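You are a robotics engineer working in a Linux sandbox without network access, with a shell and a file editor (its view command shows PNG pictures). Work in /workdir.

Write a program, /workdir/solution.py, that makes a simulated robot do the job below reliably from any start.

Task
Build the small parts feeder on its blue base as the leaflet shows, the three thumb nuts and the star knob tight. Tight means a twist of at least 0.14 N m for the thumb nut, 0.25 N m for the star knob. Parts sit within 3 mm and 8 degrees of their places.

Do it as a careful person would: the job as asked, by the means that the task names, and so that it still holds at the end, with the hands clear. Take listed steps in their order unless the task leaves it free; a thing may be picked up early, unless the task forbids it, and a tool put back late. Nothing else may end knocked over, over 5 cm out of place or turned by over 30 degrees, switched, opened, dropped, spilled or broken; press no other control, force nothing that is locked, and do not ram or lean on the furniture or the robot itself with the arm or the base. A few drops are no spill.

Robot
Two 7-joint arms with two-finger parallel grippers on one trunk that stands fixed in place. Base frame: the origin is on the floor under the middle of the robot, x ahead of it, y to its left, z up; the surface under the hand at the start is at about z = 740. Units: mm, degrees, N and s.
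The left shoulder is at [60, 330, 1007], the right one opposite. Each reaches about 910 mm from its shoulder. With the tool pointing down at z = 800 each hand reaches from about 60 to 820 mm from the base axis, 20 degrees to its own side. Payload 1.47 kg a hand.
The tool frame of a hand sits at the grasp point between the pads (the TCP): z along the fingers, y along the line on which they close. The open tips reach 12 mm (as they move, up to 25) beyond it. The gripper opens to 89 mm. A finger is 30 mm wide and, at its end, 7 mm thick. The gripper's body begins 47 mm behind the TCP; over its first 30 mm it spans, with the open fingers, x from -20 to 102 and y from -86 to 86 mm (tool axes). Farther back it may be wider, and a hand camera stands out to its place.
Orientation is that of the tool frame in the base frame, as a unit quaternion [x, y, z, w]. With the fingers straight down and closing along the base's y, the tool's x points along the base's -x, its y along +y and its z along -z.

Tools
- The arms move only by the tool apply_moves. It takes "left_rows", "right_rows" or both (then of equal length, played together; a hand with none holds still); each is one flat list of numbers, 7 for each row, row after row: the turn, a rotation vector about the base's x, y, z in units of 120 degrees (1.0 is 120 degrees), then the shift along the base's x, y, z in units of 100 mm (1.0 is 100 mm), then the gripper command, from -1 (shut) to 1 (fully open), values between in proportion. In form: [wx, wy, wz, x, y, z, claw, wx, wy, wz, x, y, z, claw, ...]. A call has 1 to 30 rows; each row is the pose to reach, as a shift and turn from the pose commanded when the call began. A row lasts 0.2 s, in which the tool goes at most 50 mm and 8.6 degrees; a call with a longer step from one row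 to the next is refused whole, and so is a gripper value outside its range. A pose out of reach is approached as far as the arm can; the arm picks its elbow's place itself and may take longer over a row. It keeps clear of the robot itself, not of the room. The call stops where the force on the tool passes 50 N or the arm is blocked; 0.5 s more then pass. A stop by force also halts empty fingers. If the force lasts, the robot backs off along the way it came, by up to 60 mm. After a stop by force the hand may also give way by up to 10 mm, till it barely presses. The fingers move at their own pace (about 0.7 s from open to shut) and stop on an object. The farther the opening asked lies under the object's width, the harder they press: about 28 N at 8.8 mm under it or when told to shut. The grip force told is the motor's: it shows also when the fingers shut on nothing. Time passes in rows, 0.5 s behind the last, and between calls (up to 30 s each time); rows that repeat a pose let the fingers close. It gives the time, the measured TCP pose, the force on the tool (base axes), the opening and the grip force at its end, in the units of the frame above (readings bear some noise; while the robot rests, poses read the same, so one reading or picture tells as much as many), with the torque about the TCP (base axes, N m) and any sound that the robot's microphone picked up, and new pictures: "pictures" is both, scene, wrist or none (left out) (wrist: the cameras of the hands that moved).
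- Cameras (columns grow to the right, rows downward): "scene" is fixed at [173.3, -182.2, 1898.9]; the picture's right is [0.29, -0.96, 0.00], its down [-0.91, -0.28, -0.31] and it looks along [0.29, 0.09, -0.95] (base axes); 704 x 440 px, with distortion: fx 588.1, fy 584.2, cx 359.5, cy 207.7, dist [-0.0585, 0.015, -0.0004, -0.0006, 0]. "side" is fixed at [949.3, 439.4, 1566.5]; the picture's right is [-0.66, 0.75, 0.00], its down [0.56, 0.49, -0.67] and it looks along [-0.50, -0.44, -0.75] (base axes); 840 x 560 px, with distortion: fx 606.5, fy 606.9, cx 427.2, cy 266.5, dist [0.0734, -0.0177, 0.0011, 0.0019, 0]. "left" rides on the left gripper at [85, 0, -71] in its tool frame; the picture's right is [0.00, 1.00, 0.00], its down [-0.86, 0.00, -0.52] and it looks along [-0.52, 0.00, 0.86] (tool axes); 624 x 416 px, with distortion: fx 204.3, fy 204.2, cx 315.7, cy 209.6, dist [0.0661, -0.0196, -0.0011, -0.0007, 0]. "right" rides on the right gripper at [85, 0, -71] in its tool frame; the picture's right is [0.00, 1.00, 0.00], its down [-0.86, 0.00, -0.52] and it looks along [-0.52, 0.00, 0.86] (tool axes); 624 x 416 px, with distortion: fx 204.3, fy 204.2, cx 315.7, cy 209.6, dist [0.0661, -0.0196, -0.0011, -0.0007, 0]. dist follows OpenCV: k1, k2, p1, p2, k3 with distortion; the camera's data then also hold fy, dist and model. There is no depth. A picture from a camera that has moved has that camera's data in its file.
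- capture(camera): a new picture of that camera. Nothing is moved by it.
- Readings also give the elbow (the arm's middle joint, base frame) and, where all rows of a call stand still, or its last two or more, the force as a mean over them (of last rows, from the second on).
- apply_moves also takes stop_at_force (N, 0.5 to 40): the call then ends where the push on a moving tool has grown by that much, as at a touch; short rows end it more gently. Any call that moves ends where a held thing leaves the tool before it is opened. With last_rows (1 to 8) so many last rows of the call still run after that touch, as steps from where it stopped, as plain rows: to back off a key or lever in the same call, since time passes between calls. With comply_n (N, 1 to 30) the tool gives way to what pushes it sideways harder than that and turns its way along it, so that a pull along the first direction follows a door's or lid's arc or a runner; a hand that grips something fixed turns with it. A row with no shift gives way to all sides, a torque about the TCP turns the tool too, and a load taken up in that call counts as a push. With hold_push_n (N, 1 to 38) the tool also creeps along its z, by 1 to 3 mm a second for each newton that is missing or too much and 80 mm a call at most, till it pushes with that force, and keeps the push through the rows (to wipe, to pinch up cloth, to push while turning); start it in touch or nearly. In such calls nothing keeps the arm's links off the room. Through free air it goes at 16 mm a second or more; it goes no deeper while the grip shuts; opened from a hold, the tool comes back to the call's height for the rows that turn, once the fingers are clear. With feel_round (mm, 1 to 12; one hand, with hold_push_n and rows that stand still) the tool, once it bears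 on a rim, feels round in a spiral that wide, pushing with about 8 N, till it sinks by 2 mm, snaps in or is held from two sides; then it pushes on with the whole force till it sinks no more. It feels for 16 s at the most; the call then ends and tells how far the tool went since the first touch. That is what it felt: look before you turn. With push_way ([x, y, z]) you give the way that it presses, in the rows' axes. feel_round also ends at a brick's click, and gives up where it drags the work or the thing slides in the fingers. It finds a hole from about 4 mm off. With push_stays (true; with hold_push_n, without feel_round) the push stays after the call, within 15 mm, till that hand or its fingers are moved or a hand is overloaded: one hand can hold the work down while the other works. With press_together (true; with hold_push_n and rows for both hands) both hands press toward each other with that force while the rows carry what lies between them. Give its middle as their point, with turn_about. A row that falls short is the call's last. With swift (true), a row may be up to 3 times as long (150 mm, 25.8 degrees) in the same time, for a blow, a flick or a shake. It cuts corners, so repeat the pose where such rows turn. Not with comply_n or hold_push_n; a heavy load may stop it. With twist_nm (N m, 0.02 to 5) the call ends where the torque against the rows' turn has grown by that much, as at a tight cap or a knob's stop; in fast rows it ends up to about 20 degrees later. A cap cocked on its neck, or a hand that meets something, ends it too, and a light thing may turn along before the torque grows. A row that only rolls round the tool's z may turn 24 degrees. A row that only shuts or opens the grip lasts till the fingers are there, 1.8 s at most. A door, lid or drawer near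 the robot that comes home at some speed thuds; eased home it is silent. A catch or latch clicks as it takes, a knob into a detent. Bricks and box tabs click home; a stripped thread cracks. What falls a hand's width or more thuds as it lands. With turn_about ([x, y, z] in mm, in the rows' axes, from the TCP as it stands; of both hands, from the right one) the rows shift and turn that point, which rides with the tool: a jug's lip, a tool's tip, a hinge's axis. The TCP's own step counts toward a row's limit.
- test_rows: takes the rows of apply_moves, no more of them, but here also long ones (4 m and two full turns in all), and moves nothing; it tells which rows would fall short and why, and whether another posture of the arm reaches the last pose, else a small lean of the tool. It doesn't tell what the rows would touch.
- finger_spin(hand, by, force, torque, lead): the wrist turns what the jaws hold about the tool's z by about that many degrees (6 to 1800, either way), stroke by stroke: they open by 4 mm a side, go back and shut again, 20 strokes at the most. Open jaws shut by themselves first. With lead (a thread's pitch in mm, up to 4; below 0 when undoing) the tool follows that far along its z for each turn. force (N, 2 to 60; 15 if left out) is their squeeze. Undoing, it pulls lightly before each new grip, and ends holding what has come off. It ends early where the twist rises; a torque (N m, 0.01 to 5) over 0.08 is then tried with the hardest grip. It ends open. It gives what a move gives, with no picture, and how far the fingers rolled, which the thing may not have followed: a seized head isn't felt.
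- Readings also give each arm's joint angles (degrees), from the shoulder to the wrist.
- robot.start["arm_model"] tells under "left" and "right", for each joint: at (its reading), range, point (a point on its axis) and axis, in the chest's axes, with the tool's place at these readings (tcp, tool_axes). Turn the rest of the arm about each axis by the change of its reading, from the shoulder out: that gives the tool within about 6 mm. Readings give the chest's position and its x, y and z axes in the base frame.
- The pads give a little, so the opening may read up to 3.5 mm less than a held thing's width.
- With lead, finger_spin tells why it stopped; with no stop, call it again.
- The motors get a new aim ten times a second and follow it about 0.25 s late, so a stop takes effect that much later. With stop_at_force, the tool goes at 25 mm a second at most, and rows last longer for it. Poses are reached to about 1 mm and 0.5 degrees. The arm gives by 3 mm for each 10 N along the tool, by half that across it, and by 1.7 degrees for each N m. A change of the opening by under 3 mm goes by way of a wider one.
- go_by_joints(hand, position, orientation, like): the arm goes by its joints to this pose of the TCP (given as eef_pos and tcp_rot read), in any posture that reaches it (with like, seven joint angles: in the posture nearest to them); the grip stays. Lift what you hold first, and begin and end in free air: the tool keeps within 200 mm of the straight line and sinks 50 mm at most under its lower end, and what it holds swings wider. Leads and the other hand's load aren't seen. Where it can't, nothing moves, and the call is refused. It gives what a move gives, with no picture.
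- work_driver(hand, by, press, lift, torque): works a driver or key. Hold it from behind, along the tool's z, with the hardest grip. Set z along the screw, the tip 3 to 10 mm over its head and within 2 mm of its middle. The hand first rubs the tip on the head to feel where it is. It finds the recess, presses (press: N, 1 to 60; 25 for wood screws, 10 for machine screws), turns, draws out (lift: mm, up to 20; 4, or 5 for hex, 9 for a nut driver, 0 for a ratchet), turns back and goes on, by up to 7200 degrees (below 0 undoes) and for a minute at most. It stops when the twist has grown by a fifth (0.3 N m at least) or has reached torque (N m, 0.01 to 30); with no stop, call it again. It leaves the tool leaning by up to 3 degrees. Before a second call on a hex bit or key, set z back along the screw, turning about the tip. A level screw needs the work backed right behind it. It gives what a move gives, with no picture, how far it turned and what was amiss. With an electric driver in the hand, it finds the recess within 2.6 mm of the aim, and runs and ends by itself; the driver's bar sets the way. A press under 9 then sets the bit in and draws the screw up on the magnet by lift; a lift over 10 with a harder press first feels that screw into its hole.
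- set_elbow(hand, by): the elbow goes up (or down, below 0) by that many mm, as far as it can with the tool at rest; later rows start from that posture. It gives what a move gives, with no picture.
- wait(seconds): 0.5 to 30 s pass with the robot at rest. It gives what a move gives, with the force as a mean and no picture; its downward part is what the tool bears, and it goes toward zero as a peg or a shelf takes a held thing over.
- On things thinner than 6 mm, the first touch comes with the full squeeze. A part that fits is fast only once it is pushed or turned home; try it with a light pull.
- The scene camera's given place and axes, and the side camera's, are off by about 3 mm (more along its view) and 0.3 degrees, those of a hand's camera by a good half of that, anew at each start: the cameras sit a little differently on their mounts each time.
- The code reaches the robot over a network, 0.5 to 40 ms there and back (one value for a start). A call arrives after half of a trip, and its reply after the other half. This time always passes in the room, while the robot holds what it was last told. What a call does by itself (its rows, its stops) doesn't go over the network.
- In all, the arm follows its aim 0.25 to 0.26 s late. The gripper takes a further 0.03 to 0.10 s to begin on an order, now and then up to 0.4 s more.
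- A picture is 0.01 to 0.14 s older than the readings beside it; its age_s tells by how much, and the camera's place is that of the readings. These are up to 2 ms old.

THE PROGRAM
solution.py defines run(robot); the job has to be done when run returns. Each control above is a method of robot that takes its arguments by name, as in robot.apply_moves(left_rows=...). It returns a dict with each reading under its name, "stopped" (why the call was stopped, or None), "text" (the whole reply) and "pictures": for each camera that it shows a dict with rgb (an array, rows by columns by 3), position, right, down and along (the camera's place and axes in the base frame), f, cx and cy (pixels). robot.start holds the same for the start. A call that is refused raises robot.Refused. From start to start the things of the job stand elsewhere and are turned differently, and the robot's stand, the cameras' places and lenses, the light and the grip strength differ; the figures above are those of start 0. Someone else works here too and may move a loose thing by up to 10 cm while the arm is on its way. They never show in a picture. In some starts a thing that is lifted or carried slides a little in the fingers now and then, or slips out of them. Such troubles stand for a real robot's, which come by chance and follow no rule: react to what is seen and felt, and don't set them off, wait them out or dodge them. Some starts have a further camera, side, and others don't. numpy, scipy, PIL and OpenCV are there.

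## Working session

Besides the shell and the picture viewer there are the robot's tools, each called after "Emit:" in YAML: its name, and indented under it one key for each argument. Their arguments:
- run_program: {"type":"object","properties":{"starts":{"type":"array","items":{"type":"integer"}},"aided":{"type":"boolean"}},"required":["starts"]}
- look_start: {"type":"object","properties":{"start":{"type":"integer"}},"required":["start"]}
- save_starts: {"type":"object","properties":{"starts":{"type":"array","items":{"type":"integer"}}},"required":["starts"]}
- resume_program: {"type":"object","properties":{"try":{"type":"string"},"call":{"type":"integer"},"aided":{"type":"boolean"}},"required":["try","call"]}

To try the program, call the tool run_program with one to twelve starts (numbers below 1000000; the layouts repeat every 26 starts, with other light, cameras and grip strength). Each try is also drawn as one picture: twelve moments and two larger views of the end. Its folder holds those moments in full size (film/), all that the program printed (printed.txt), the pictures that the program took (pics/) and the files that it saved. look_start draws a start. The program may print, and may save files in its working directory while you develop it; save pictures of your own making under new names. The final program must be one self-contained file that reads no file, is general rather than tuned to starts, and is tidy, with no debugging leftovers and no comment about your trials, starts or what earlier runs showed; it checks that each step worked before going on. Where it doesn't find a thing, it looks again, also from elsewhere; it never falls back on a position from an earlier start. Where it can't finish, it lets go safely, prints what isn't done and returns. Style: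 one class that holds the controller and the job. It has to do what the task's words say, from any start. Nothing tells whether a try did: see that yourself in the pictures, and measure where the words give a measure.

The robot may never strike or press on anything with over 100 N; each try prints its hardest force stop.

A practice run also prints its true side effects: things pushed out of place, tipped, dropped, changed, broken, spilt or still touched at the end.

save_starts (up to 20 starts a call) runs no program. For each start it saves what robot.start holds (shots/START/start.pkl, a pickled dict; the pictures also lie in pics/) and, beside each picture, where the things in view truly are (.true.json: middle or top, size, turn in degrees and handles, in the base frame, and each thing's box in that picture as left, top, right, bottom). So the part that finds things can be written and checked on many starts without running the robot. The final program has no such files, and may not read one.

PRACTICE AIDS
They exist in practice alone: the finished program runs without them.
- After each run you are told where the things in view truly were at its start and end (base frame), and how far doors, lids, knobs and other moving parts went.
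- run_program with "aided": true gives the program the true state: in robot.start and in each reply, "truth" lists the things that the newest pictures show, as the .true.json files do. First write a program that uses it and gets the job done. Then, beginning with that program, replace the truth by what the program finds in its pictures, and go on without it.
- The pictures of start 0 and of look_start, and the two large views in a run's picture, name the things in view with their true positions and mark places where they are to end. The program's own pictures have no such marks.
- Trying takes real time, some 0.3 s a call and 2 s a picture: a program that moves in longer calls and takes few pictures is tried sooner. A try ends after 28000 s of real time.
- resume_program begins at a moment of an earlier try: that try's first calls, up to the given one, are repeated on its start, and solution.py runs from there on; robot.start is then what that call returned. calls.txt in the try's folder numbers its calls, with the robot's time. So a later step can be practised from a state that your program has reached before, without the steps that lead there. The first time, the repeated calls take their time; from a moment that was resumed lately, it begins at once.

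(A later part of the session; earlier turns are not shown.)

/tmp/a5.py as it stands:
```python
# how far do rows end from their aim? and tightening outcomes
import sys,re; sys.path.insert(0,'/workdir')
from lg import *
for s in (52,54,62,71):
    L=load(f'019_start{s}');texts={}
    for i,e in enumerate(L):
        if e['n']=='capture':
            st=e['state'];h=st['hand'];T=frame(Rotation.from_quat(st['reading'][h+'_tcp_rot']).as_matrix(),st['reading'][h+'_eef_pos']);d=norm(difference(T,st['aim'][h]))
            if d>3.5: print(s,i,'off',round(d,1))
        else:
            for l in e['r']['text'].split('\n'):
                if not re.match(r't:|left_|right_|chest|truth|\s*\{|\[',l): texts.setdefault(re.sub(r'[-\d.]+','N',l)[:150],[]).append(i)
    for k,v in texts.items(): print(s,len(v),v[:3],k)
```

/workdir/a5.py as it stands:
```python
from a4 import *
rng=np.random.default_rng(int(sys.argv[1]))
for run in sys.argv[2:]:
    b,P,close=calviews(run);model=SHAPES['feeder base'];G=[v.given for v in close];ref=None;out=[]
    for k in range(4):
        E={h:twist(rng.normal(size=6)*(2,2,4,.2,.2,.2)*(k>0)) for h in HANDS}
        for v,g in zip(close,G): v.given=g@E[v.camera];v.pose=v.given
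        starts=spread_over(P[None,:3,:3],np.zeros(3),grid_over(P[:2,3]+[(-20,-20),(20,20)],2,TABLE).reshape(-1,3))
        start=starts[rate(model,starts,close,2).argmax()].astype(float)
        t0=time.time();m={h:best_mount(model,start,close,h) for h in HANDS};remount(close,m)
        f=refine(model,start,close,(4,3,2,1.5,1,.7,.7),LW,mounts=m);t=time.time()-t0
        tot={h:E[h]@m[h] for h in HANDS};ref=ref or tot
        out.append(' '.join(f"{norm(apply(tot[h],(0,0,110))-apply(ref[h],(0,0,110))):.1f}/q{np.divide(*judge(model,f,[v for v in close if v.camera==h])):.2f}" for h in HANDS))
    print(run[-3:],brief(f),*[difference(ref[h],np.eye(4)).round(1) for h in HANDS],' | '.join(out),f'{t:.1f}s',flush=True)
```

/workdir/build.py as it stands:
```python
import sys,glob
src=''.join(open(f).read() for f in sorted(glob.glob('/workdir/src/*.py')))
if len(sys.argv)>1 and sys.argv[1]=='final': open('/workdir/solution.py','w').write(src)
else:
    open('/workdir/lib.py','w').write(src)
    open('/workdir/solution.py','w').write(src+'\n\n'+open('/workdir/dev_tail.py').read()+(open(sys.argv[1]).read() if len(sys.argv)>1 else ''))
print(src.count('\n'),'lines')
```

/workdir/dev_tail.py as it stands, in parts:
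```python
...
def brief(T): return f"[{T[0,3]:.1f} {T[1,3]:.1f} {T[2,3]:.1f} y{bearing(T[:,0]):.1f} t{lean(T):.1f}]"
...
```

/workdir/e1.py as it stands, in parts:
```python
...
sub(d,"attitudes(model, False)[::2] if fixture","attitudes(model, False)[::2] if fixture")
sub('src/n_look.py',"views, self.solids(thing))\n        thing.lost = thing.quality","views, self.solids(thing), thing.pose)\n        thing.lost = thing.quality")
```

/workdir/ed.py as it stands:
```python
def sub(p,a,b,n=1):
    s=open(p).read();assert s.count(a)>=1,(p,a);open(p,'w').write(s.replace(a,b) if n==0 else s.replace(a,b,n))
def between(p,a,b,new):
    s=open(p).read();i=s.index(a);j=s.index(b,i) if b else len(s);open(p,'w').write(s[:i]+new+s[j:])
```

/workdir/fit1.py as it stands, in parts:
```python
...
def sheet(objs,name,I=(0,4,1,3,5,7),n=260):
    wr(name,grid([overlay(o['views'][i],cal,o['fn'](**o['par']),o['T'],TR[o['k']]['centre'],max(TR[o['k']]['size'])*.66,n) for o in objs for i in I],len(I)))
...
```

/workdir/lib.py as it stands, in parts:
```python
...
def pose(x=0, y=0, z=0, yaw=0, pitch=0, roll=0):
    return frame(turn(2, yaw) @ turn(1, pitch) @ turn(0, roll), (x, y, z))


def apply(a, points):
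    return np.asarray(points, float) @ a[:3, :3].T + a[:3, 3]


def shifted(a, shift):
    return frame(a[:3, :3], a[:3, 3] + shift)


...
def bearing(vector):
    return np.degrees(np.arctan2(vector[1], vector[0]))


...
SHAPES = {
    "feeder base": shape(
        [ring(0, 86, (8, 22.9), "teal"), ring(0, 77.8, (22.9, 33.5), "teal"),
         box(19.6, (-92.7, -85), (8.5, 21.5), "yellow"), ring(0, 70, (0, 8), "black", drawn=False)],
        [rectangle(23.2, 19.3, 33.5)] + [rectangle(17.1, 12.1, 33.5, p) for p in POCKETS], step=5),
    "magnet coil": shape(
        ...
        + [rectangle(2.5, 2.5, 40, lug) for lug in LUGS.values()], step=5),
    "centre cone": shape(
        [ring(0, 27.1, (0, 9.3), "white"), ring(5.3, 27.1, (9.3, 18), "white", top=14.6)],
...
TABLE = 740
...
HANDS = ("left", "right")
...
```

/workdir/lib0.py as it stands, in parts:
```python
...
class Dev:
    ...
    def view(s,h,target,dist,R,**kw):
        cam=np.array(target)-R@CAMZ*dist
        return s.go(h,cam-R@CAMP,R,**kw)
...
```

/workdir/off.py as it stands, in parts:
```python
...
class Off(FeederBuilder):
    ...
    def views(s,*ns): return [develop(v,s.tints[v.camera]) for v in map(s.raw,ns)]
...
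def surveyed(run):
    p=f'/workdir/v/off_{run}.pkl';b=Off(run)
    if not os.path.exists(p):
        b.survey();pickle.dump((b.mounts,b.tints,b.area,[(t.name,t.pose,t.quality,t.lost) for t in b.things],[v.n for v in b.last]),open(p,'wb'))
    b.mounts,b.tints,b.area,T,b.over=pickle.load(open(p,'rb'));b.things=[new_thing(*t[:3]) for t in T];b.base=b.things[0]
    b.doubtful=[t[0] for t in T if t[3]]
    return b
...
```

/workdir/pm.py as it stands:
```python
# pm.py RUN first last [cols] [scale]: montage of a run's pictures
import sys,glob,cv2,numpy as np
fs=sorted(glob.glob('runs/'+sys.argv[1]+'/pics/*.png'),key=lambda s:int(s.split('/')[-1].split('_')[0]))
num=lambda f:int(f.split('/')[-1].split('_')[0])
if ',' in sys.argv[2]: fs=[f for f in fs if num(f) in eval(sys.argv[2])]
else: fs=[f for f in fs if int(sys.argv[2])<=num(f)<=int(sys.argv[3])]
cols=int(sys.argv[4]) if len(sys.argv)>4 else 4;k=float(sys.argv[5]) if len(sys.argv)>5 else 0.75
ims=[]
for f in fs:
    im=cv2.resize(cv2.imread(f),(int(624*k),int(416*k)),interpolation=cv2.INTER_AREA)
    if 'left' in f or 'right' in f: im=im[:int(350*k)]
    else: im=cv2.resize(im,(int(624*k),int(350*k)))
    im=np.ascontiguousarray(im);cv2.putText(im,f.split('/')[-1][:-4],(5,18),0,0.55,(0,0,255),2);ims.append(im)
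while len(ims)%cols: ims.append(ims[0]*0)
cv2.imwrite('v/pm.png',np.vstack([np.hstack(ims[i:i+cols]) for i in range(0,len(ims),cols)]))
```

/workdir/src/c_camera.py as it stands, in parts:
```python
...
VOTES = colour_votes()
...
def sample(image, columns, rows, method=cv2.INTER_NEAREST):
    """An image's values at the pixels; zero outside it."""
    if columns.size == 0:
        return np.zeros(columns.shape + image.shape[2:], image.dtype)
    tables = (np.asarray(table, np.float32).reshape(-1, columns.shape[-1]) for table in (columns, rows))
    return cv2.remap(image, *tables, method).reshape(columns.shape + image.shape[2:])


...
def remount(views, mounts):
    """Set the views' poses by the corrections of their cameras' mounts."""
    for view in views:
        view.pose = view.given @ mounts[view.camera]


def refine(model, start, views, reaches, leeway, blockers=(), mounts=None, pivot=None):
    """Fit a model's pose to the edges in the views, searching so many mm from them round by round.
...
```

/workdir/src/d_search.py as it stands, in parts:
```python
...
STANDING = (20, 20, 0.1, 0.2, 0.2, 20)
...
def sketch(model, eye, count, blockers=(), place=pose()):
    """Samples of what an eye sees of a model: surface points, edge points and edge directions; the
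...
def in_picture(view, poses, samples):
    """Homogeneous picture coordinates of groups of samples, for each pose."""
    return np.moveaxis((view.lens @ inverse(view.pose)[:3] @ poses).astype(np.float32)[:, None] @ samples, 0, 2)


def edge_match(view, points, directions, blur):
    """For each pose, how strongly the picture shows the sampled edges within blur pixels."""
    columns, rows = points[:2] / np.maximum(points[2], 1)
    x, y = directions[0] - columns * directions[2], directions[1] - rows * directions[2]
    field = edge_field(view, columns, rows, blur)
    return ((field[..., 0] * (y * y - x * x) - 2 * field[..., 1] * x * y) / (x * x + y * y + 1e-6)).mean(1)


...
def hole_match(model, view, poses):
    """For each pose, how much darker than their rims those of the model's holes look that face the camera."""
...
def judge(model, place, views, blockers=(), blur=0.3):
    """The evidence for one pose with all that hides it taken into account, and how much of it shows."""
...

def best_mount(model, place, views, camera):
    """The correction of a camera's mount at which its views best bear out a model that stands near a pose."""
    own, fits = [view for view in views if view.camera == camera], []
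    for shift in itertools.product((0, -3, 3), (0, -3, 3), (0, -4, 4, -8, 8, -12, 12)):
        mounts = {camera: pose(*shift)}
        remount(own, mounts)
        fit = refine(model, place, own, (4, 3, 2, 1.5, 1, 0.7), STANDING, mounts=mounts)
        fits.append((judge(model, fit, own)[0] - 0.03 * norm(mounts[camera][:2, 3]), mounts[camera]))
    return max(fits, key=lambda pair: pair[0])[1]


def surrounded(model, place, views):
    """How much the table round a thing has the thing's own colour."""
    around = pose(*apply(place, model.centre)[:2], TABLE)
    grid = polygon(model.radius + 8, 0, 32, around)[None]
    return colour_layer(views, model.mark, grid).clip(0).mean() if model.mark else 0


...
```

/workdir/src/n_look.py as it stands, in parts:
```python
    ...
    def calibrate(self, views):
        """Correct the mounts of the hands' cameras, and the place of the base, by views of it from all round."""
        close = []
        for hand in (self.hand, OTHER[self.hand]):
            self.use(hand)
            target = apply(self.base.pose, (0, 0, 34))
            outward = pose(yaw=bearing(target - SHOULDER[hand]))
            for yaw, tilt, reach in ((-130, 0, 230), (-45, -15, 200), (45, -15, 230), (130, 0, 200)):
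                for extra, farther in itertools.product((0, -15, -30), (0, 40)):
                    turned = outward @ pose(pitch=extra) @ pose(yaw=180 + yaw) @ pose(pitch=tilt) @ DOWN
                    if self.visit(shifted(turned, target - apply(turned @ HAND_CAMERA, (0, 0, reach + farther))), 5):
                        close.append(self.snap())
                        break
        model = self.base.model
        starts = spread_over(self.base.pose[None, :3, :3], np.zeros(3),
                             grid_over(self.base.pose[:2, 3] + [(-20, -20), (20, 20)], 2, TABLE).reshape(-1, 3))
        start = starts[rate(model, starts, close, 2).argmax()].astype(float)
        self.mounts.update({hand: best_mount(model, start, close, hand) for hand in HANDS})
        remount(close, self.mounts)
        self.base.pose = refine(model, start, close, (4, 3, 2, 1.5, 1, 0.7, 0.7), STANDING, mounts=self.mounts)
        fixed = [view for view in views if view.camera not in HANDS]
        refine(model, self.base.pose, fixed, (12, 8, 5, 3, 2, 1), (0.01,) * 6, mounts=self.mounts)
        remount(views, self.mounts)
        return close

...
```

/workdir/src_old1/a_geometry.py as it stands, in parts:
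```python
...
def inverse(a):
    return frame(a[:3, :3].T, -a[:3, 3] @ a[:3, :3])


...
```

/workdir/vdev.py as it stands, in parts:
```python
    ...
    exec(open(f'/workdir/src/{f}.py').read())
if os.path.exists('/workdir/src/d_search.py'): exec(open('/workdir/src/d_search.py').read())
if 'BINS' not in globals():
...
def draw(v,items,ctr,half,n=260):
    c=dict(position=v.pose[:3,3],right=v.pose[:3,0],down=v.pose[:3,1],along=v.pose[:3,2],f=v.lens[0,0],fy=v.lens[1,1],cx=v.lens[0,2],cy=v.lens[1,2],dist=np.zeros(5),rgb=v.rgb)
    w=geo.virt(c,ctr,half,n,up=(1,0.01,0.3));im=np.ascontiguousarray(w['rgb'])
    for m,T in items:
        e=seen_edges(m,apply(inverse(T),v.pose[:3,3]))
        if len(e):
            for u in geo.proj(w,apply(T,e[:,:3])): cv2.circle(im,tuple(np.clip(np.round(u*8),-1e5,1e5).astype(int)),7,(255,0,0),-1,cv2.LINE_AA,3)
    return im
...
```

```bash
cd /workdir; export OMP_NUM_THREADS=1 OPENBLAS_NUM_THREADS=1; cat > e2.py <<'E'
from ed import *
between('src/d_search.py','def best_mount(','def surrounded(','''def best_mount(model, place, views, camera):
    """The correction of a camera's mount at which its views best bear out a model that stands near a pose,
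    and where it then stands."""
    own, fits = [view for view in views if view.camera == camera], []
    for x, y, depth in itertools.product((0, -4, 4), (0, -4, 4), range(-12, 13, 4)):
        mounts = {camera: pose(z=depth)}
        remount(own, mounts)
        fit = refine(model, shifted(place, (x, y, 0)), own, (5, 4, 3, 2, 1.5, 1, 0.7), STANDING, mounts=mounts)
        fits.append((judge(model, fit, own)[0], mounts[camera], fit))
    return max(fits, key=lambda fit: fit[0])[1:]


''')
sub('src/n_look.py','''        self.mounts.update({hand: best_mount(model, start, close, hand) for hand in HANDS})
''','''        for hand in HANDS * 2:
            self.mounts[hand], start = best_mount(model, start, close, hand)
            start = pose(*start[:2, 3], TABLE, yaw=bearing(start[:3, 0]))
''')
E
python3 e2.py; python3 build.py; sed -i 's/t0=time.time();m={h:best_mount(model,start,close,h) for h in HANDS};remount(close,m)/t0=time.time();m={}\n        for h in HANDS*2: m[h],start=best_mount(model,start,close,h);start=pose(*start[:2,3],TABLE,yaw=bearing(start[:3,0]))\n        remount(close,m)/' a5.py; QUIET=1 python3 a5.py 1 $(ls runs | grep ^023) > o1.txt 2>&1 & QUIET=1 python3 a5.py 3 $(ls runs | grep ^022) > o2.txt 2>&1; wait; cat o1.txt o2.txt
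```

```text
2204 lines
105 [488.2 -161.0 740.0 y87.5 t0.1] [-0.8  0.7  1.4  0.1  0.4 -0.1] [2.9 0.  3.1 0.1 0.3 0.1] 0.0/q1.93 0.0/q1.96 | 0.1/q1.93 0.1/q1.96 | 0.3/q1.92 0.1/q1.96 | 0.1/q1.92 0.0/q1.96 6.0s
107 [522.9 -12.7 740.0 y-93.4 t0.1] [ 0.2  0.6  2.4 -0.1  0.1  0.2] [ 0.7 -1.3 -1.8  0.  -0.3  0.2] 0.0/q1.98 0.0/q1.97 | 0.1/q1.98 0.1/q1.97 | 0.1/q1.98 0.0/q1.97 | 0.0/q1.98 0.2/q1.97 6.2s
109 [500.2 -110.7 740.0 y-89.5 t0.1] [-2.1 -1.6 -0.5 -0.1  0.1 -0.2] [ 0.1  0.  -1.  -0.2  0.  -0. ] 0.0/q1.96 0.0/q1.99 | 0.2/q1.96 0.2/q1.99 | 0.0/q1.95 0.1/q1.99 | 0.0/q1.96 0.0/q1.99 6.0s
113 [468.8 -71.7 740.0 y-88.9 t0.1] [ 0.   1.7 -0.2  0.1 -0.   0.1] [ 1.   1.  -4.5  0.1 -0.1  0.2] 0.0/q1.97 0.0/q1.94 | 0.2/q1.97 0.2/q1.94 | 0.0/q1.98 0.1/q1.94 | 0.2/q1.97 0.1/q1.94 5.6s
118 [460.0 -30.1 740.0 y-89.8 t0.1] [-1.8  1.2 -0.8 -0.   0.   0.1] [-1.1 -1.   0.4  0.1  0.1 -0. ] 0.0/q1.85 0.0/q1.81 | 0.2/q1.86 0.1/q1.81 | 0.1/q1.85 0.2/q1.81 | 0.2/q1.86 0.1/q1.81 5.5s
121 [468.5 -91.3 740.0 y-92.1 t0.0] [-0.7 -0.8 -8.7 -0.1 -0.1 -0.1] [ 0.7 -0.6 -0.6  0.2  0.1  0.1] 0.0/q1.99 0.0/q1.97 | 0.2/q1.99 0.1/q1.97 | 0.2/q1.99 0.2/q1.97 | 0.1/q1.99 0.1/q1.97 6.3s
126 [559.9 -79.8 740.0 y-89.9 t0.1] [-0.8  2.8  3.1  0.1  0.2 -0. ] [ 0.7 -1.2  1.2 -0.  -0.1 -0.1] 0.0/q1.93 0.0/q1.93 | 0.0/q1.93 0.2/q1.93 | 0.1/q1.93 0.1/q1.93 | 0.1/q1.93 0.1/q1.93 5.3s
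128 [407.8 -62.0 740.0 y2.8 t0.4] [-1.6  2.5 -1.6 -0.1 -0.   0.1] [ 0.4  1.5 -3.5  0.1 -0.1  0.1] 0.0/q1.93 0.0/q1.94 | 0.1/q1.93 0.1/q1.94 | 0.1/q1.93 0.3/q1.94 | 0.0/q1.93 0.1/q1.93 5.4s
104 [532.0 -64.1 740.0 y3.2 t0.1] [ 1.  -1.1 -1.5 -0.1  0.1 -0. ] [-0.1 -0.8 -0.4 -0.1  0.   0.1] 0.0/q1.94 0.0/q1.98 | 0.1/q1.94 0.1/q1.98 | 0.1/q1.94 0.0/q1.98 | 0.4/q1.93 0.1/q1.98 6.4s
106 [460.0 -79.9 740.0 y-89.9 t0.0] [-0.1  2.1  0.5 -0.1  0.2 -0. ] [-0.4  1.3  2.   0.1  0.   0.2] 0.0/q1.99 0.0/q1.97 | 0.0/q1.99 0.0/q1.97 | 0.1/q1.99 0.0/q1.97 | 0.2/q1.99 0.1/q1.97 6.2s
110 [503.5 -130.6 740.0 y-89.2 t0.1] [-1.8  1.2 -1.1  0.1  0.3 -0.1] [-0.5  2.1  0.7  0.   0.1  0.1] 0.0/q1.93 0.0/q2.00 | 0.3/q1.94 0.2/q2.00 | 0.3/q1.94 0.2/q2.00 | 0.0/q1.93 0.2/q2.00 6.2s
114 [474.6 -80.9 740.0 y-89.2 t0.3] [0.4 1.3 4.3 0.1 0.  0.2] [ 0.3  0.8 -1.8 -0.2  0.1  0.2] 0.0/q1.99 0.0/q1.99 | 0.1/q1.99 0.2/q1.99 | 0.1/q1.99 0.3/q1.99 | 0.1/q1.99 0.1/q1.99 5.5s
119 [460.0 -129.5 740.0 y-90.1 t0.1] [ 0.5  1.2 -1.7  0.  -0.1  0. ] [-0.6  0.6 -2.1  0.1 -0.   0. ] 0.0/q1.98 0.0/q1.95 | 0.0/q1.99 0.1/q1.95 | 0.2/q1.98 0.1/q1.95 | 0.1/q1.98 0.0/q1.96 5.4s
123 [668.3 -97.2 739.9 y-102.1 t0.0] [ 0.8  2.4 -0.9  0.2  0.  -0.2] [ 0.1  0.1 -0.8 -0.1  0.1  0.1] 0.0/q1.95 0.0/q1.94 | 0.1/q1.95 0.2/q1.93 | 0.2/q1.95 0.1/q1.93 | 0.2/q1.94 0.2/q1.94 6.1s
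125 [507.5 -52.9 740.0 y92.6 t0.1] [-0.3  1.2 -1.3 -0.   0.   0.1] [ 1.5  1.3  1.  -0.1  0.2  0. ] 0.0/q1.98 0.0/q1.97 | 0.1/q1.98 0.2/q1.97 | 0.1/q1.98 0.0/q1.97 | 0.2/q1.99 0.2/q1.97 5.6s
127 [560.0 20.1 740.0 y-90.0 t0.2] [-1.  -1.   1.5  0.   0.2 -0. ] [ 0.1  2.6 -0.9 -0.   0.3  0.1] 0.0/q1.98 0.0/q2.00 | 0.0/q1.98 0.2/q2.00 | 0.2/q1.98 0.1/q2.00 | 0.1/q1.98 0.0/q2.00 5.4s
```

```bash
cd /workdir; export OMP_NUM_THREADS=1 OPENBLAS_NUM_THREADS=1; cat > a6.py <<'E'
from off import *
b=surveyed('023_start107')
m=SHAPES['centre cone']
V=b.views(16,74,78,81,706,785,791,756,762,63,66,84)
P=refine(m,pose(577,136,740),V,(3,2,1.5,1,.7),(5,5,.01,.01,.01,.01));print(brief(P))
m.holes=[(pose(z=18),5.3)]
ims=[]
for v in V:
    s,mat,sz=sketch(m,apply(inverse(P),v.pose[:3,3]),256)
    su,po,di=in_picture(v,P[None],s);sc=v.focal/su[2].mean();bins=sample(v.bins,*su[:2]/su[2])
    print(v.n,v.camera,f'scale {sc:.2f} colour {VOTES[mat,bins].mean():.2f} shown {(bins>0).mean():.2f} lines {edge_match(v,po,di,.3*sc)[0]:.2f} hole {hole_match(m,v,P[None])[0]:.2f} surr {surrounded(m,P,[v]):.2f}',np.median(sample(v.raw,*su[:2]/su[2])[0],0))
    ims.append(draw(v,[],P[:3,3],90,300))
sheet(ims,'a1',6,[(v.n,v.camera) for v in V])
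E
QUIET=1 python3 a6.py; python3 pm.py 023_start107 13,16,74,706 0 4 .75
```

```text
[576.8 135.7 740.0 y-0.0 t0.0]
16 left scale 0.86 colour -0.37 shown 1.00 lines 0.40 hole 0.94 surr 0.00 [254. 254. 254.]
74 left scale 0.67 colour -0.38 shown 1.00 lines 0.25 hole 0.93 surr 0.00 [254. 254. 254.]
78 left scale 0.68 colour -0.34 shown 1.00 lines 0.27 hole 0.93 surr 0.00 [255. 255. 255.]
81 left scale 1.04 colour -0.28 shown 0.78 lines 0.39 hole 0.99 surr 0.00 [254. 254. 254.]
706 left scale 0.91 colour -0.39 shown 1.00 lines 0.34 hole 0.95 surr 0.00 [254. 255. 254.]
785 left scale 0.67 colour -0.40 shown 1.00 lines 0.42 hole 0.97 surr 0.00 [254. 254. 254.]
791 left scale 1.02 colour -0.32 shown 0.90 lines 0.42 hole 0.98 surr 0.00 [255. 255. 255.]
756 right scale 0.67 colour 0.82 shown 1.00 lines 0.67 hole 1.00 surr 0.00 [229.  235.5 231. ]
762 right scale 0.75 colour 0.39 shown 1.00 lines 0.72 hole 0.95 surr 0.14 [193.5 200.5 198. ]
63 right scale 0.67 colour 0.51 shown 1.00 lines 0.63 hole 1.00 surr 0.08 [186. 193. 191.]
66 right scale 1.00 colour 0.53 shown 0.93 lines 0.60 hole 1.00 surr 0.07 [205.  213.  209.5]
84 side scale 0.67 colour 0.00 shown 0.00 lines 0.00 hole 0.00 surr 0.00 [157.5 174.  182. ]
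```

View /workdir/v/a1.png

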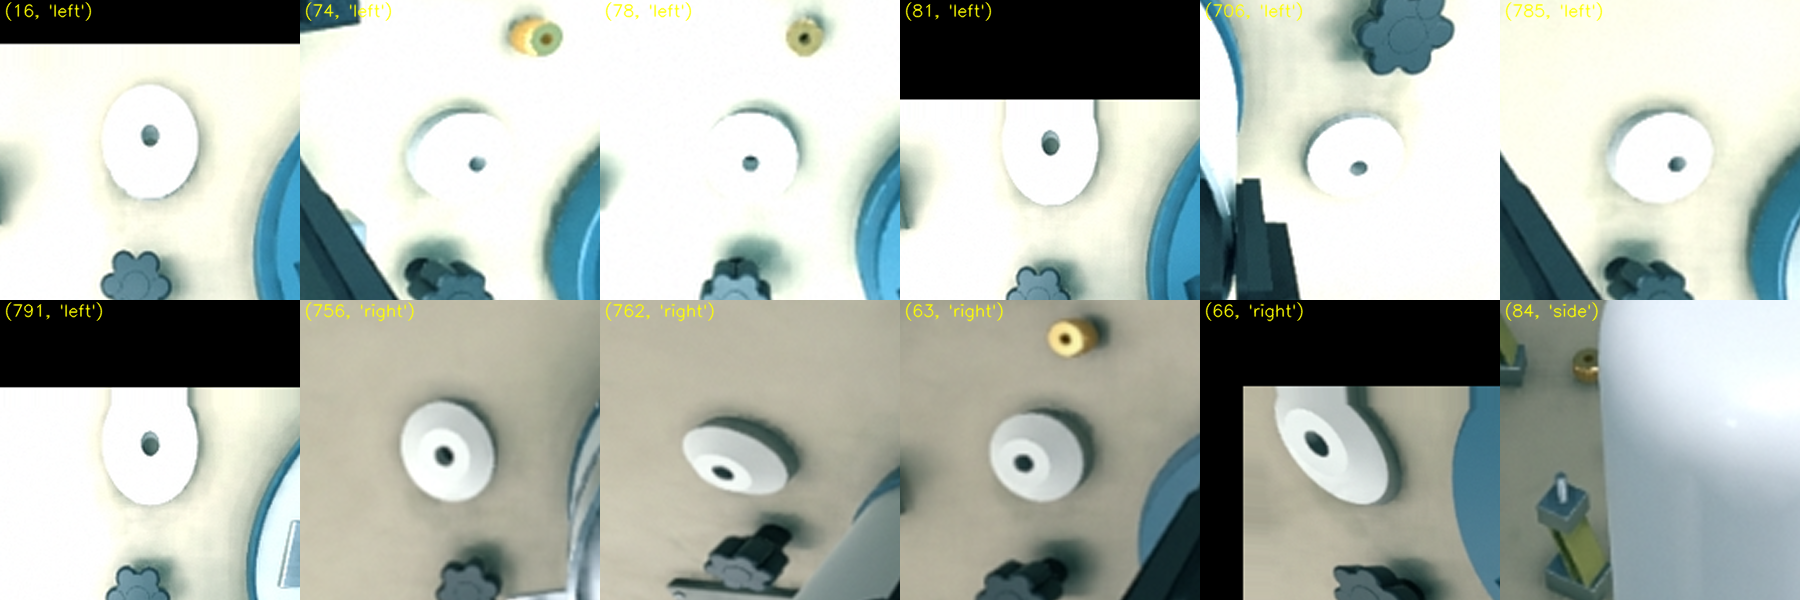

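```bash
cd /workdir; cat dev_tail.py; cat ev.py; cat ei.py; cat es.py; grep -E "cone" runs/021_start53/trace.txt | cut -c1-200 | head -30
```

```text
# ---- development recorder
import re, pickle, time, traceback, copy, os
LIMIT = 2700
np.set_printoptions(suppress=True, precision=2, linewidth=200)
LOG = []; TRACE = []; CUR = {}
def say(*a):
    b = CUR.get('b'); t = b.reading['t'] if b else 0
    TRACE.append(f"{t:7.1f} #{len(LOG)} " + ' '.join(str(x) for x in a)); flush()
def flush():
    open('trace.txt', 'w').write('\n'.join(TRACE) + '\n')
def brief(T): return f"[{T[0,3]:.1f} {T[1,3]:.1f} {T[2,3]:.1f} y{bearing(T[:,0]):.1f} t{lean(T):.1f}]"
def state(b):
    return dict(things=[{k: (next((i for i, x in enumerate(STEPS) if x is v), None) if k == 'step' else v) for k, v in vars(t).items() if k != 'model'} for t in b.things], mounts=dict(b.mounts), tints=dict(b.tints), hand=b.hand,
                held=next((i for i, t in enumerate(b.things) if t is b.held), None), area=b.area, failures=list(b.failures), aim=dict(b.aim), claw=dict(b.claw),
                reading={k: v for k, v in b.reading.items() if k not in ('pictures', 'arm_model', 'truth')})
class Rec:
    def __init__(s, r): s.r = r; s.start = r.start; s.Refused = r.Refused; s.truth = {}
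    def __getattr__(s, n):
        def f(**k):
            if CUR['b'].reading['t'] > LIMIT or os.path.exists('/workdir/STOP'): raise KeyError('dev limit')
            try: r = getattr(s.r, n)(**k)
            except s.Refused as e:
                say('REFUSED', n, e); raise
            e = dict(n=n, k=k, r={a: v for a, v in r.items() if a != 'pictures'})
            if n == 'capture':
                p = dict(r['pictures'][k['camera']]); p['png'] = cv2.imencode('.png', p.pop('rgb'))[1]; e['pic'] = p; e['state'] = state(CUR['b'])
                s.last = r.get('truth') or []
            LOG.append(n)
            with open('log.pkl', 'ab') as fh: pickle.dump(e, fh)
            opts = ' '.join(f'{a}={v}' for a, v in k.items() if a in ('stop_at_force', 'hold_push_n', 'comply_n', 'twist_nm'))
            if n != 'capture':
                b = CUR['b']; h = b.hand; s.now = r.get('truth') or []
                sound = [l for l in r['text'].split('\n') if 'sound' in l or 'heard' in l or 'rolled' in l or 'stops so far' in l]
                if r.get('stopped') or 'twist_nm' in k or 'hold_push_n' in k or 'thud' in r['text'] or 'click' in r['text'] or 'crack' in r['text']:
                    why = re.sub(r'; the commanded.*|in row|the force on the tool|\(.*? hand\)| as was asked', '', str(r.get('stopped') or ''))
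                    say('  ', n[:6], opts, r[h + '_eef_pos'], 'F', r[h + '_wrist_force'], 'o', r[h + '_opening'], (f"T{r[h + '_ft_torque'][2]} g{r[h + '_grip_force']} j{r[h + '_joint angles'][6]} {near(r, h)}" if 'twist_nm' in k else ''), why, ' '.join(sound), inhand(b, r))
            return r
        return f
def near(r, h):
    L = r.get('truth') or []
    if not L: return ''
    x = min(L, key=lambda x: norm(np.array(r[h + '_eef_pos']) - x['centre']) + 99 * (x['name'].split()[-1] not in ('nut', 'knob')))
    return f"{x['centre']} y{x['yaw']} base{[(t['centre'][:2], t['yaw']) for t in L if t['name'].endswith('base')]}"
def inhand(b, r):
    t = b.held; L = [x for x in r.get('truth') or [] if t and x['name'].endswith(t.name)]
    if not L: return ''
    h = b.hand; P = frame(Rotation.from_quat(r[h + '_tcp_rot']).as_matrix(), r[h + '_eef_pos']) @ t.grasp
    c = apply(P, t.model.centre); x = min(L, key=lambda x: norm(c - x['centre']))
    return f"held d{(c - x['centre']).round(1)} t{lean(P):.0f}/{x['tilt']}"
def vs_truth(t):
    L = [x for x in getattr(CUR['b'].robot, 'last', []) if x['name'].endswith(t.name)]
    if not L: return ''
    c = apply(t.pose, t.model.centre); x = min(L, key=lambda x: norm(c - x['centre']))
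    return f"truth d{(c - x['centre']).round(1)} y{x['yaw']} t{x['tilt']}"
def hook(name, after):
    f = getattr(FeederBuilder, name, None)
    if f is None: return
    def g(self, *a, **k):
        c = time.process_time(); CUR['grasp'] = self.held and self.held.grasp; r = f(self, *a, **k)
        try: m = after(self, r, *a)
        except Exception as e: m = 'HOOK ' + repr(e)
        if m is not None: say(name, m, f'({time.process_time() - c:.1f}s)')
        return r
    setattr(FeederBuilder, name, g)
def mv(m): return 'None' if not m else f"{m.hand} c{m.cost:.1f} w{m.grip.width} take{brief(m.take.tool)} o{m.take.opening:.0f} leave{brief(m.leave.tool)} o{m.leave.opening:.0f} goal{brief(m.goal)}"
hook('spot', lambda b, r, n, *a: n + ' ' + '; '.join(f'q{t.quality:.2f}{brief(t.pose)}' for t in r))
hook('calibrate', lambda b, r, *a: f"{len(r)} views base{brief(b.base.pose)} " + ' '.join(f'{c}{difference(m, np.eye(4)).round(2)}' for c, m in b.mounts.items()))
hook('inspect', lambda b, r, t, *a: f'{t.name} {b.hand} {len(r)}v q{t.quality:.2f}{"LOST" * int(t.lost)}{brief(t.pose)} {vs_truth(t)}')
hook('audit', lambda b, r, *a: ' '.join(t.name for t in b.things if t.lost) or None)
hook('plan', lambda b, r, t, *a: f'{t.name} {"FIT" if r and r.fits else "REST"} {mv(r)}')
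hook('pick', lambda b, r, t, *a: f"{t.name} {r} o{b.opening():.1f} g{b.reading[b.hand + '_grip_force']} F{b.reading[b.hand + '_wrist_force']} {inhand(b, b.reading)}")
hook('sight', lambda b, r, *a: f"{difference(b.held.grasp @ pose(*b.held.grip.point), CUR['grasp'] @ pose(*b.held.grip.point)).round(1)} o{b.opening():.1f} {inhand(b, b.reading)}")
hook('travel', lambda b, r, g, *a: None if r else 'FAILED ' + brief(g))
hook('insert', lambda b, r, g, c: f"{r} at{difference(b.tool() @ b.held.grasp, g).round(1)} {inhand(b, b.reading)}")
hook('lose', lambda b, r, t, *a: t.name + brief(t.pose))
hook('tighten', lambda b, r, *a: str(r))
hook('let_go', lambda b, r, *a: traceback.format_exc())
hook('set_down', lambda b, r, *a: str(r))
hook('gone', lambda b, r, t, *a: t.name if r else None)
hook('seated', lambda b, r, t, st: None if norm(CUR['off'][:2]) > 60 else f"{t.name} {r} q{t.quality:.2f} off{CUR['off'].round(1)} {vs_truth(t)}" + ' ====' * r)
_seated = FeederBuilder.seated
def seated(b, t, st):
    CUR['off'] = difference(t.pose, nearest_alike(t.model, b.named(st.carrier)[0].pose @ st.seat, t.pose)); return _seated(b, t, st)
FeederBuilder.seated = seated
def run(robot):
    b = CUR['b'] = FeederBuilder(Rec(robot))
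    try: b.build()
    except Exception: say(traceback.format_exc()); print(traceback.format_exc()[-300:])
    say('END'); flush(); import resource; print('t', b.reading['t'], 'cpu', round(time.process_time()), 'MB', resource.getrusage(0).ru_maxrss // 1024)
from vdev import *
import pickle
O={**pickle.load(open('boot0.pkl','rb')),**pickle.load(open('boot1.pkl','rb'))}
ORDER=[('feeder base',1),('leaflet',1),('drive cover',1),('feeder bowl',1),('drive plate',1),('holders',1),('magnet coil',1),('spring pack',3),('light gate',1),('track wiper',1),('air jet',1),('thumb nut',3),('centre cone',1),('star knob',1),('clamp washer',1)]
def placed(m,T): return [solid(s.kind,s.size,s.material,T@s.place,False) for s in m.solids]
for s in map(int,sys.argv[1:]):
    V,T=views_of(s)
    for v in V: v.pose=v.given@O[s]['mounts'][v.camera]
    if os.environ.get('NOSIDE'): V=[v for v in V if v.camera!='side']
    area=table_span(V);others=[];found=[];line=f'{s} {area.tolist()} ';t00=time.time()
    w=[t for t in T if t['name']=='clamp washer'][0]['centre']
    for n,k in ORDER:
        m=SHAPES[n];t0=time.time()
        if n=='clamp washer': spots=[apply([P for a,P,q in found if a=='holders'][0],(0,0,17.5))]
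        else: spots=likely_spots(m,V,area,others,k+2)
        t1=time.time()
        near=lambda p:[o for o in others if norm(o.place[:3,3]-p)<norm(o.size)+150]
        c=sorted([find_at(m,p,V,near(p)) for p in spots],key=lambda c:-c[1]);keep=[]
        for P,q in c:
            if all(norm(apply(P,m.centre)-apply(K,m.centre))>m.radius*.6 for K,_ in keep): keep.append((P,q))
        line+=f'\n  {n}: '
        for P,q in keep[:k]:
            others+=placed(m,P);found.append((n,P,q));ctr=apply(P,m.centre)
            tt=[t for t in T if t['name'].endswith(n)]
            if tt:
                t=min(tt,key=lambda t:norm(ctr-t['centre']));e=norm(ctr-t['centre'])
                dy=wrap((bearing(P[:,0])-t['yaw']-180*(n in PINS))*360/m.period)*m.period/360 if m.period and t['tilt']<20 else 0
                line+=f'q{q:.2f} e{e:.1f} t{lean(P):.0f}/{t["tilt"]} y{dy:.0f}'+(' BAD' if e>(8 if n=='feeder bowl' else 3) or abs(lean(P)-t['tilt'])>8 or abs(dy)>6 else '')+'; '
            else: line+=f'q{q:.2f} {(P[:3,3]-(w[0],w[1],740)).round(1)} {bearing(P[:,0]):.1f} t{lean(P):.0f}; '
        line+=f' next {[round(float(q),2) for P,q in keep[k:]]} ({t1-t0:.1f}+{time.time()-t1:.1f}s)'
    print(line,round(time.time()-t00),flush=True)
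    pickle.dump(found,open(f'v/found{s}.pkl','wb'))
    geo.wr(f'v/f{s}.png',overlay(V[0],[(SHAPES[n],P) for n,P,q in found],2))
import resource;print('peak MB',resource.getrusage(0).ru_maxrss//1024)
# evaluate close inspection on logged groups: ei.py name [indices]
from ba import *
M=pickle.load(open('v/mounts.pkl','rb'))
def setup(g,name):
    b=builder(g['es'][-1]);V=[view(e,M.get(g['run'])) for e in g['es']]
    eye=V[0].pose;p=est(g)[:3,3]
    th=min(b.named(name),key=lambda x:norm(x.pose[:3,3]-p)) ;return b,V,th
def error(name,P,t):
    m=SHAPES[name];c=apply(P,m.centre)-t['centre'];dy=0
    yaw=t['yaw']+180*(name in LUGS)
    if t['tilt']<20 and m.period: dy=(bearing(P[:,0])-yaw+m.period/2)%m.period-m.period/2
    return c,lean(P)-t['tilt'],dy
if __name__=='__main__':
  for name in sys.argv[1].split(','):
    name=next(n for n in SHAPES if n.endswith(name));m=SHAPES[name]
    G=pickle.load(open(f'v/close_{name.split()[1]}.pkl','rb'));good=[];c0=time.process_time();Q=[]
    for k,g in enumerate(G):
        if len(sys.argv)>2 and str(k) not in sys.argv[2:]: continue
        if name in('spring pack','magnet coil') and 'start19' in g['run'] and k%6 and len(sys.argv)==2: continue
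        b,V,th=setup(g,name)
        if th.pose[2,3]>800 and name=='thumb nut' and 'start4' in g['run']: continue
        P,q=find_at(m,apply(th.pose,anchor_of(m)),V,b.solids(th),th.pose)
        T=[t for e in g['es'] for t in e['r'].get('truth') or [] if t['name'].endswith(name)]
        t=min(T,key=lambda t:norm(apply(P,m.centre)-t['centre']));c,dt,dy=error(name,P,t)
        if norm(c)>2.5 or abs(dt)>4 or abs(dy)>3 or len(sys.argv)>2: print('  ',k,g['run'][4:],f'q{q:.2f}',brief(P),c.round(1),'truth t',t['tilt'],'y',t['yaw'],'from',round(norm(apply(th.pose,m.centre)-t['centre'])))
        else: good.append([*c,dt,dy]);Q.append(q)
    if good: print(name,len(good),'mean',np.mean(good,0),'sd',np.std(good,0),'q',np.percentile(Q,[0,10,50]),f'{(time.process_time()-c0)/len(G):.1f}s')
# offline test of sight on logged in-hand pictures
from lg import *
M=pickle.load(open('v/mounts.pkl','rb'))
for run in sys.argv[1:]:
    L=load(run);last=None;out={}
    for i in caps(L):
        e=L[i];st=e['state']
        if st['held'] is None: last=None;continue
        b=builder(e,M.get(run));t=b.held;v=view(e,M.get(run));b.snap=lambda:v
        if last is None: n=0;t.taken=getattr(t,'taken',None) if getattr(t,'taken',None) is not None else t.grasp
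        else: t.taken=last
        n+=1
        if n>4: continue
        before=b.tool()@t.taken;b.sight();last=t.taken;P=b.tool()@t.grasp
        T=[x for x in e['r'].get('truth') or [] if x['name'].endswith(t.name)]
        if not T: continue
        c=apply(P,t.model.centre);x=min(T,key=lambda x:norm(c-x['centre']));d=c-x['centre'];d0=apply(before,t.model.centre)-x['centre']
        tot,sh,pl=b.debug;gain=(tot.max()-tot[0])/sh[0]
        if norm(d)>2.8 or norm(d0)>3.5 or gain>.1 or abs(lean(P)-x['tilt'])>3.5: print(run[4:],i,t.name,n,'d0',d0.round(1),'d',d.round(1),f"t{lean(before):.0f}>{lean(P):.0f}/{x['tilt']} q{tot[0]/sh[0]:.2f} gain{gain:.2f}",flush=True)
        else: out.setdefault(t.name,[]).append([*d,lean(P)-x['tilt'],tot[0]/sh[0]])
    for k,a in out.items(): print('   ',k,len(a),np.mean(a,0).round(1),np.std(a,0).round(1))
    del L
   83.5 #72 spot centre cone q1.50[587.3 42.7 740.1 y146.7 t0.2] (1.6s)
  906.2 #596 inspect centre cone right 2v q1.76[587.4 42.6 740.0 y-176.3 t0.0] truth d[-0.6  0.6  0. ] y-104.0 t0 (0.8s)
  906.2 #596 DRAG centre cone [587.4 42.6 740.0 y-176.3 t0.0]
  942.0 #621 inspect centre cone left 3v q1.67[616.8 93.7 740.1 y5.1 t0.1] truth d[-0.2  0.7  0.1] y-104.0 t0 (1.2s)
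  949.3 #628 plan centre cone FIT left c3.8 w54 take[616.9 93.7 764.2 y-24.9 t179.9] o68 leave[487.9 -160.9 896.1 y-32.3 t179.9] o68 goal[487.9 -160.9 872.0 y-2.3 t0.1] (0.3s)
  958.0 #635 inspect centre cone left 2v q1.64[616.7 93.6 740.0 y103.0 t0.0] truth d[-0.3  0.6  0. ] y-104.0 t0 (0.7s)
  958.0 #635 plan centre cone FIT left c3.8 w54 take[616.7 93.6 764.2 y-77.0 t180.0] o68 leave[487.9 -160.9 896.1 y-122.3 t179.9] o68 goal[487.9 -160.9 872.0 y57.7 t0.1] (0.2s)
  975.6 #646 pick centre cone True o54.0 g23.1 F[-1.1, -0.1, 0.1] held d[-0.2 -0.1  0.2] t0/0 (0.1s)
  997.1 #666 seated centre cone True q1.33 off[ 0.7 -0.  -0.  -0.  -0.1  0. ] truth d[ 0.5  0.  -0. ] y-149.0 t0 ==== (0.0s)
 1099.1 #752 seated centre cone True q1.61 off[ 0.5  0.1  0.2  0.  -0.  -0. ] truth d[ 0.2  0.1 -0. ] y-149.0 t0 ==== (0.0s)
```

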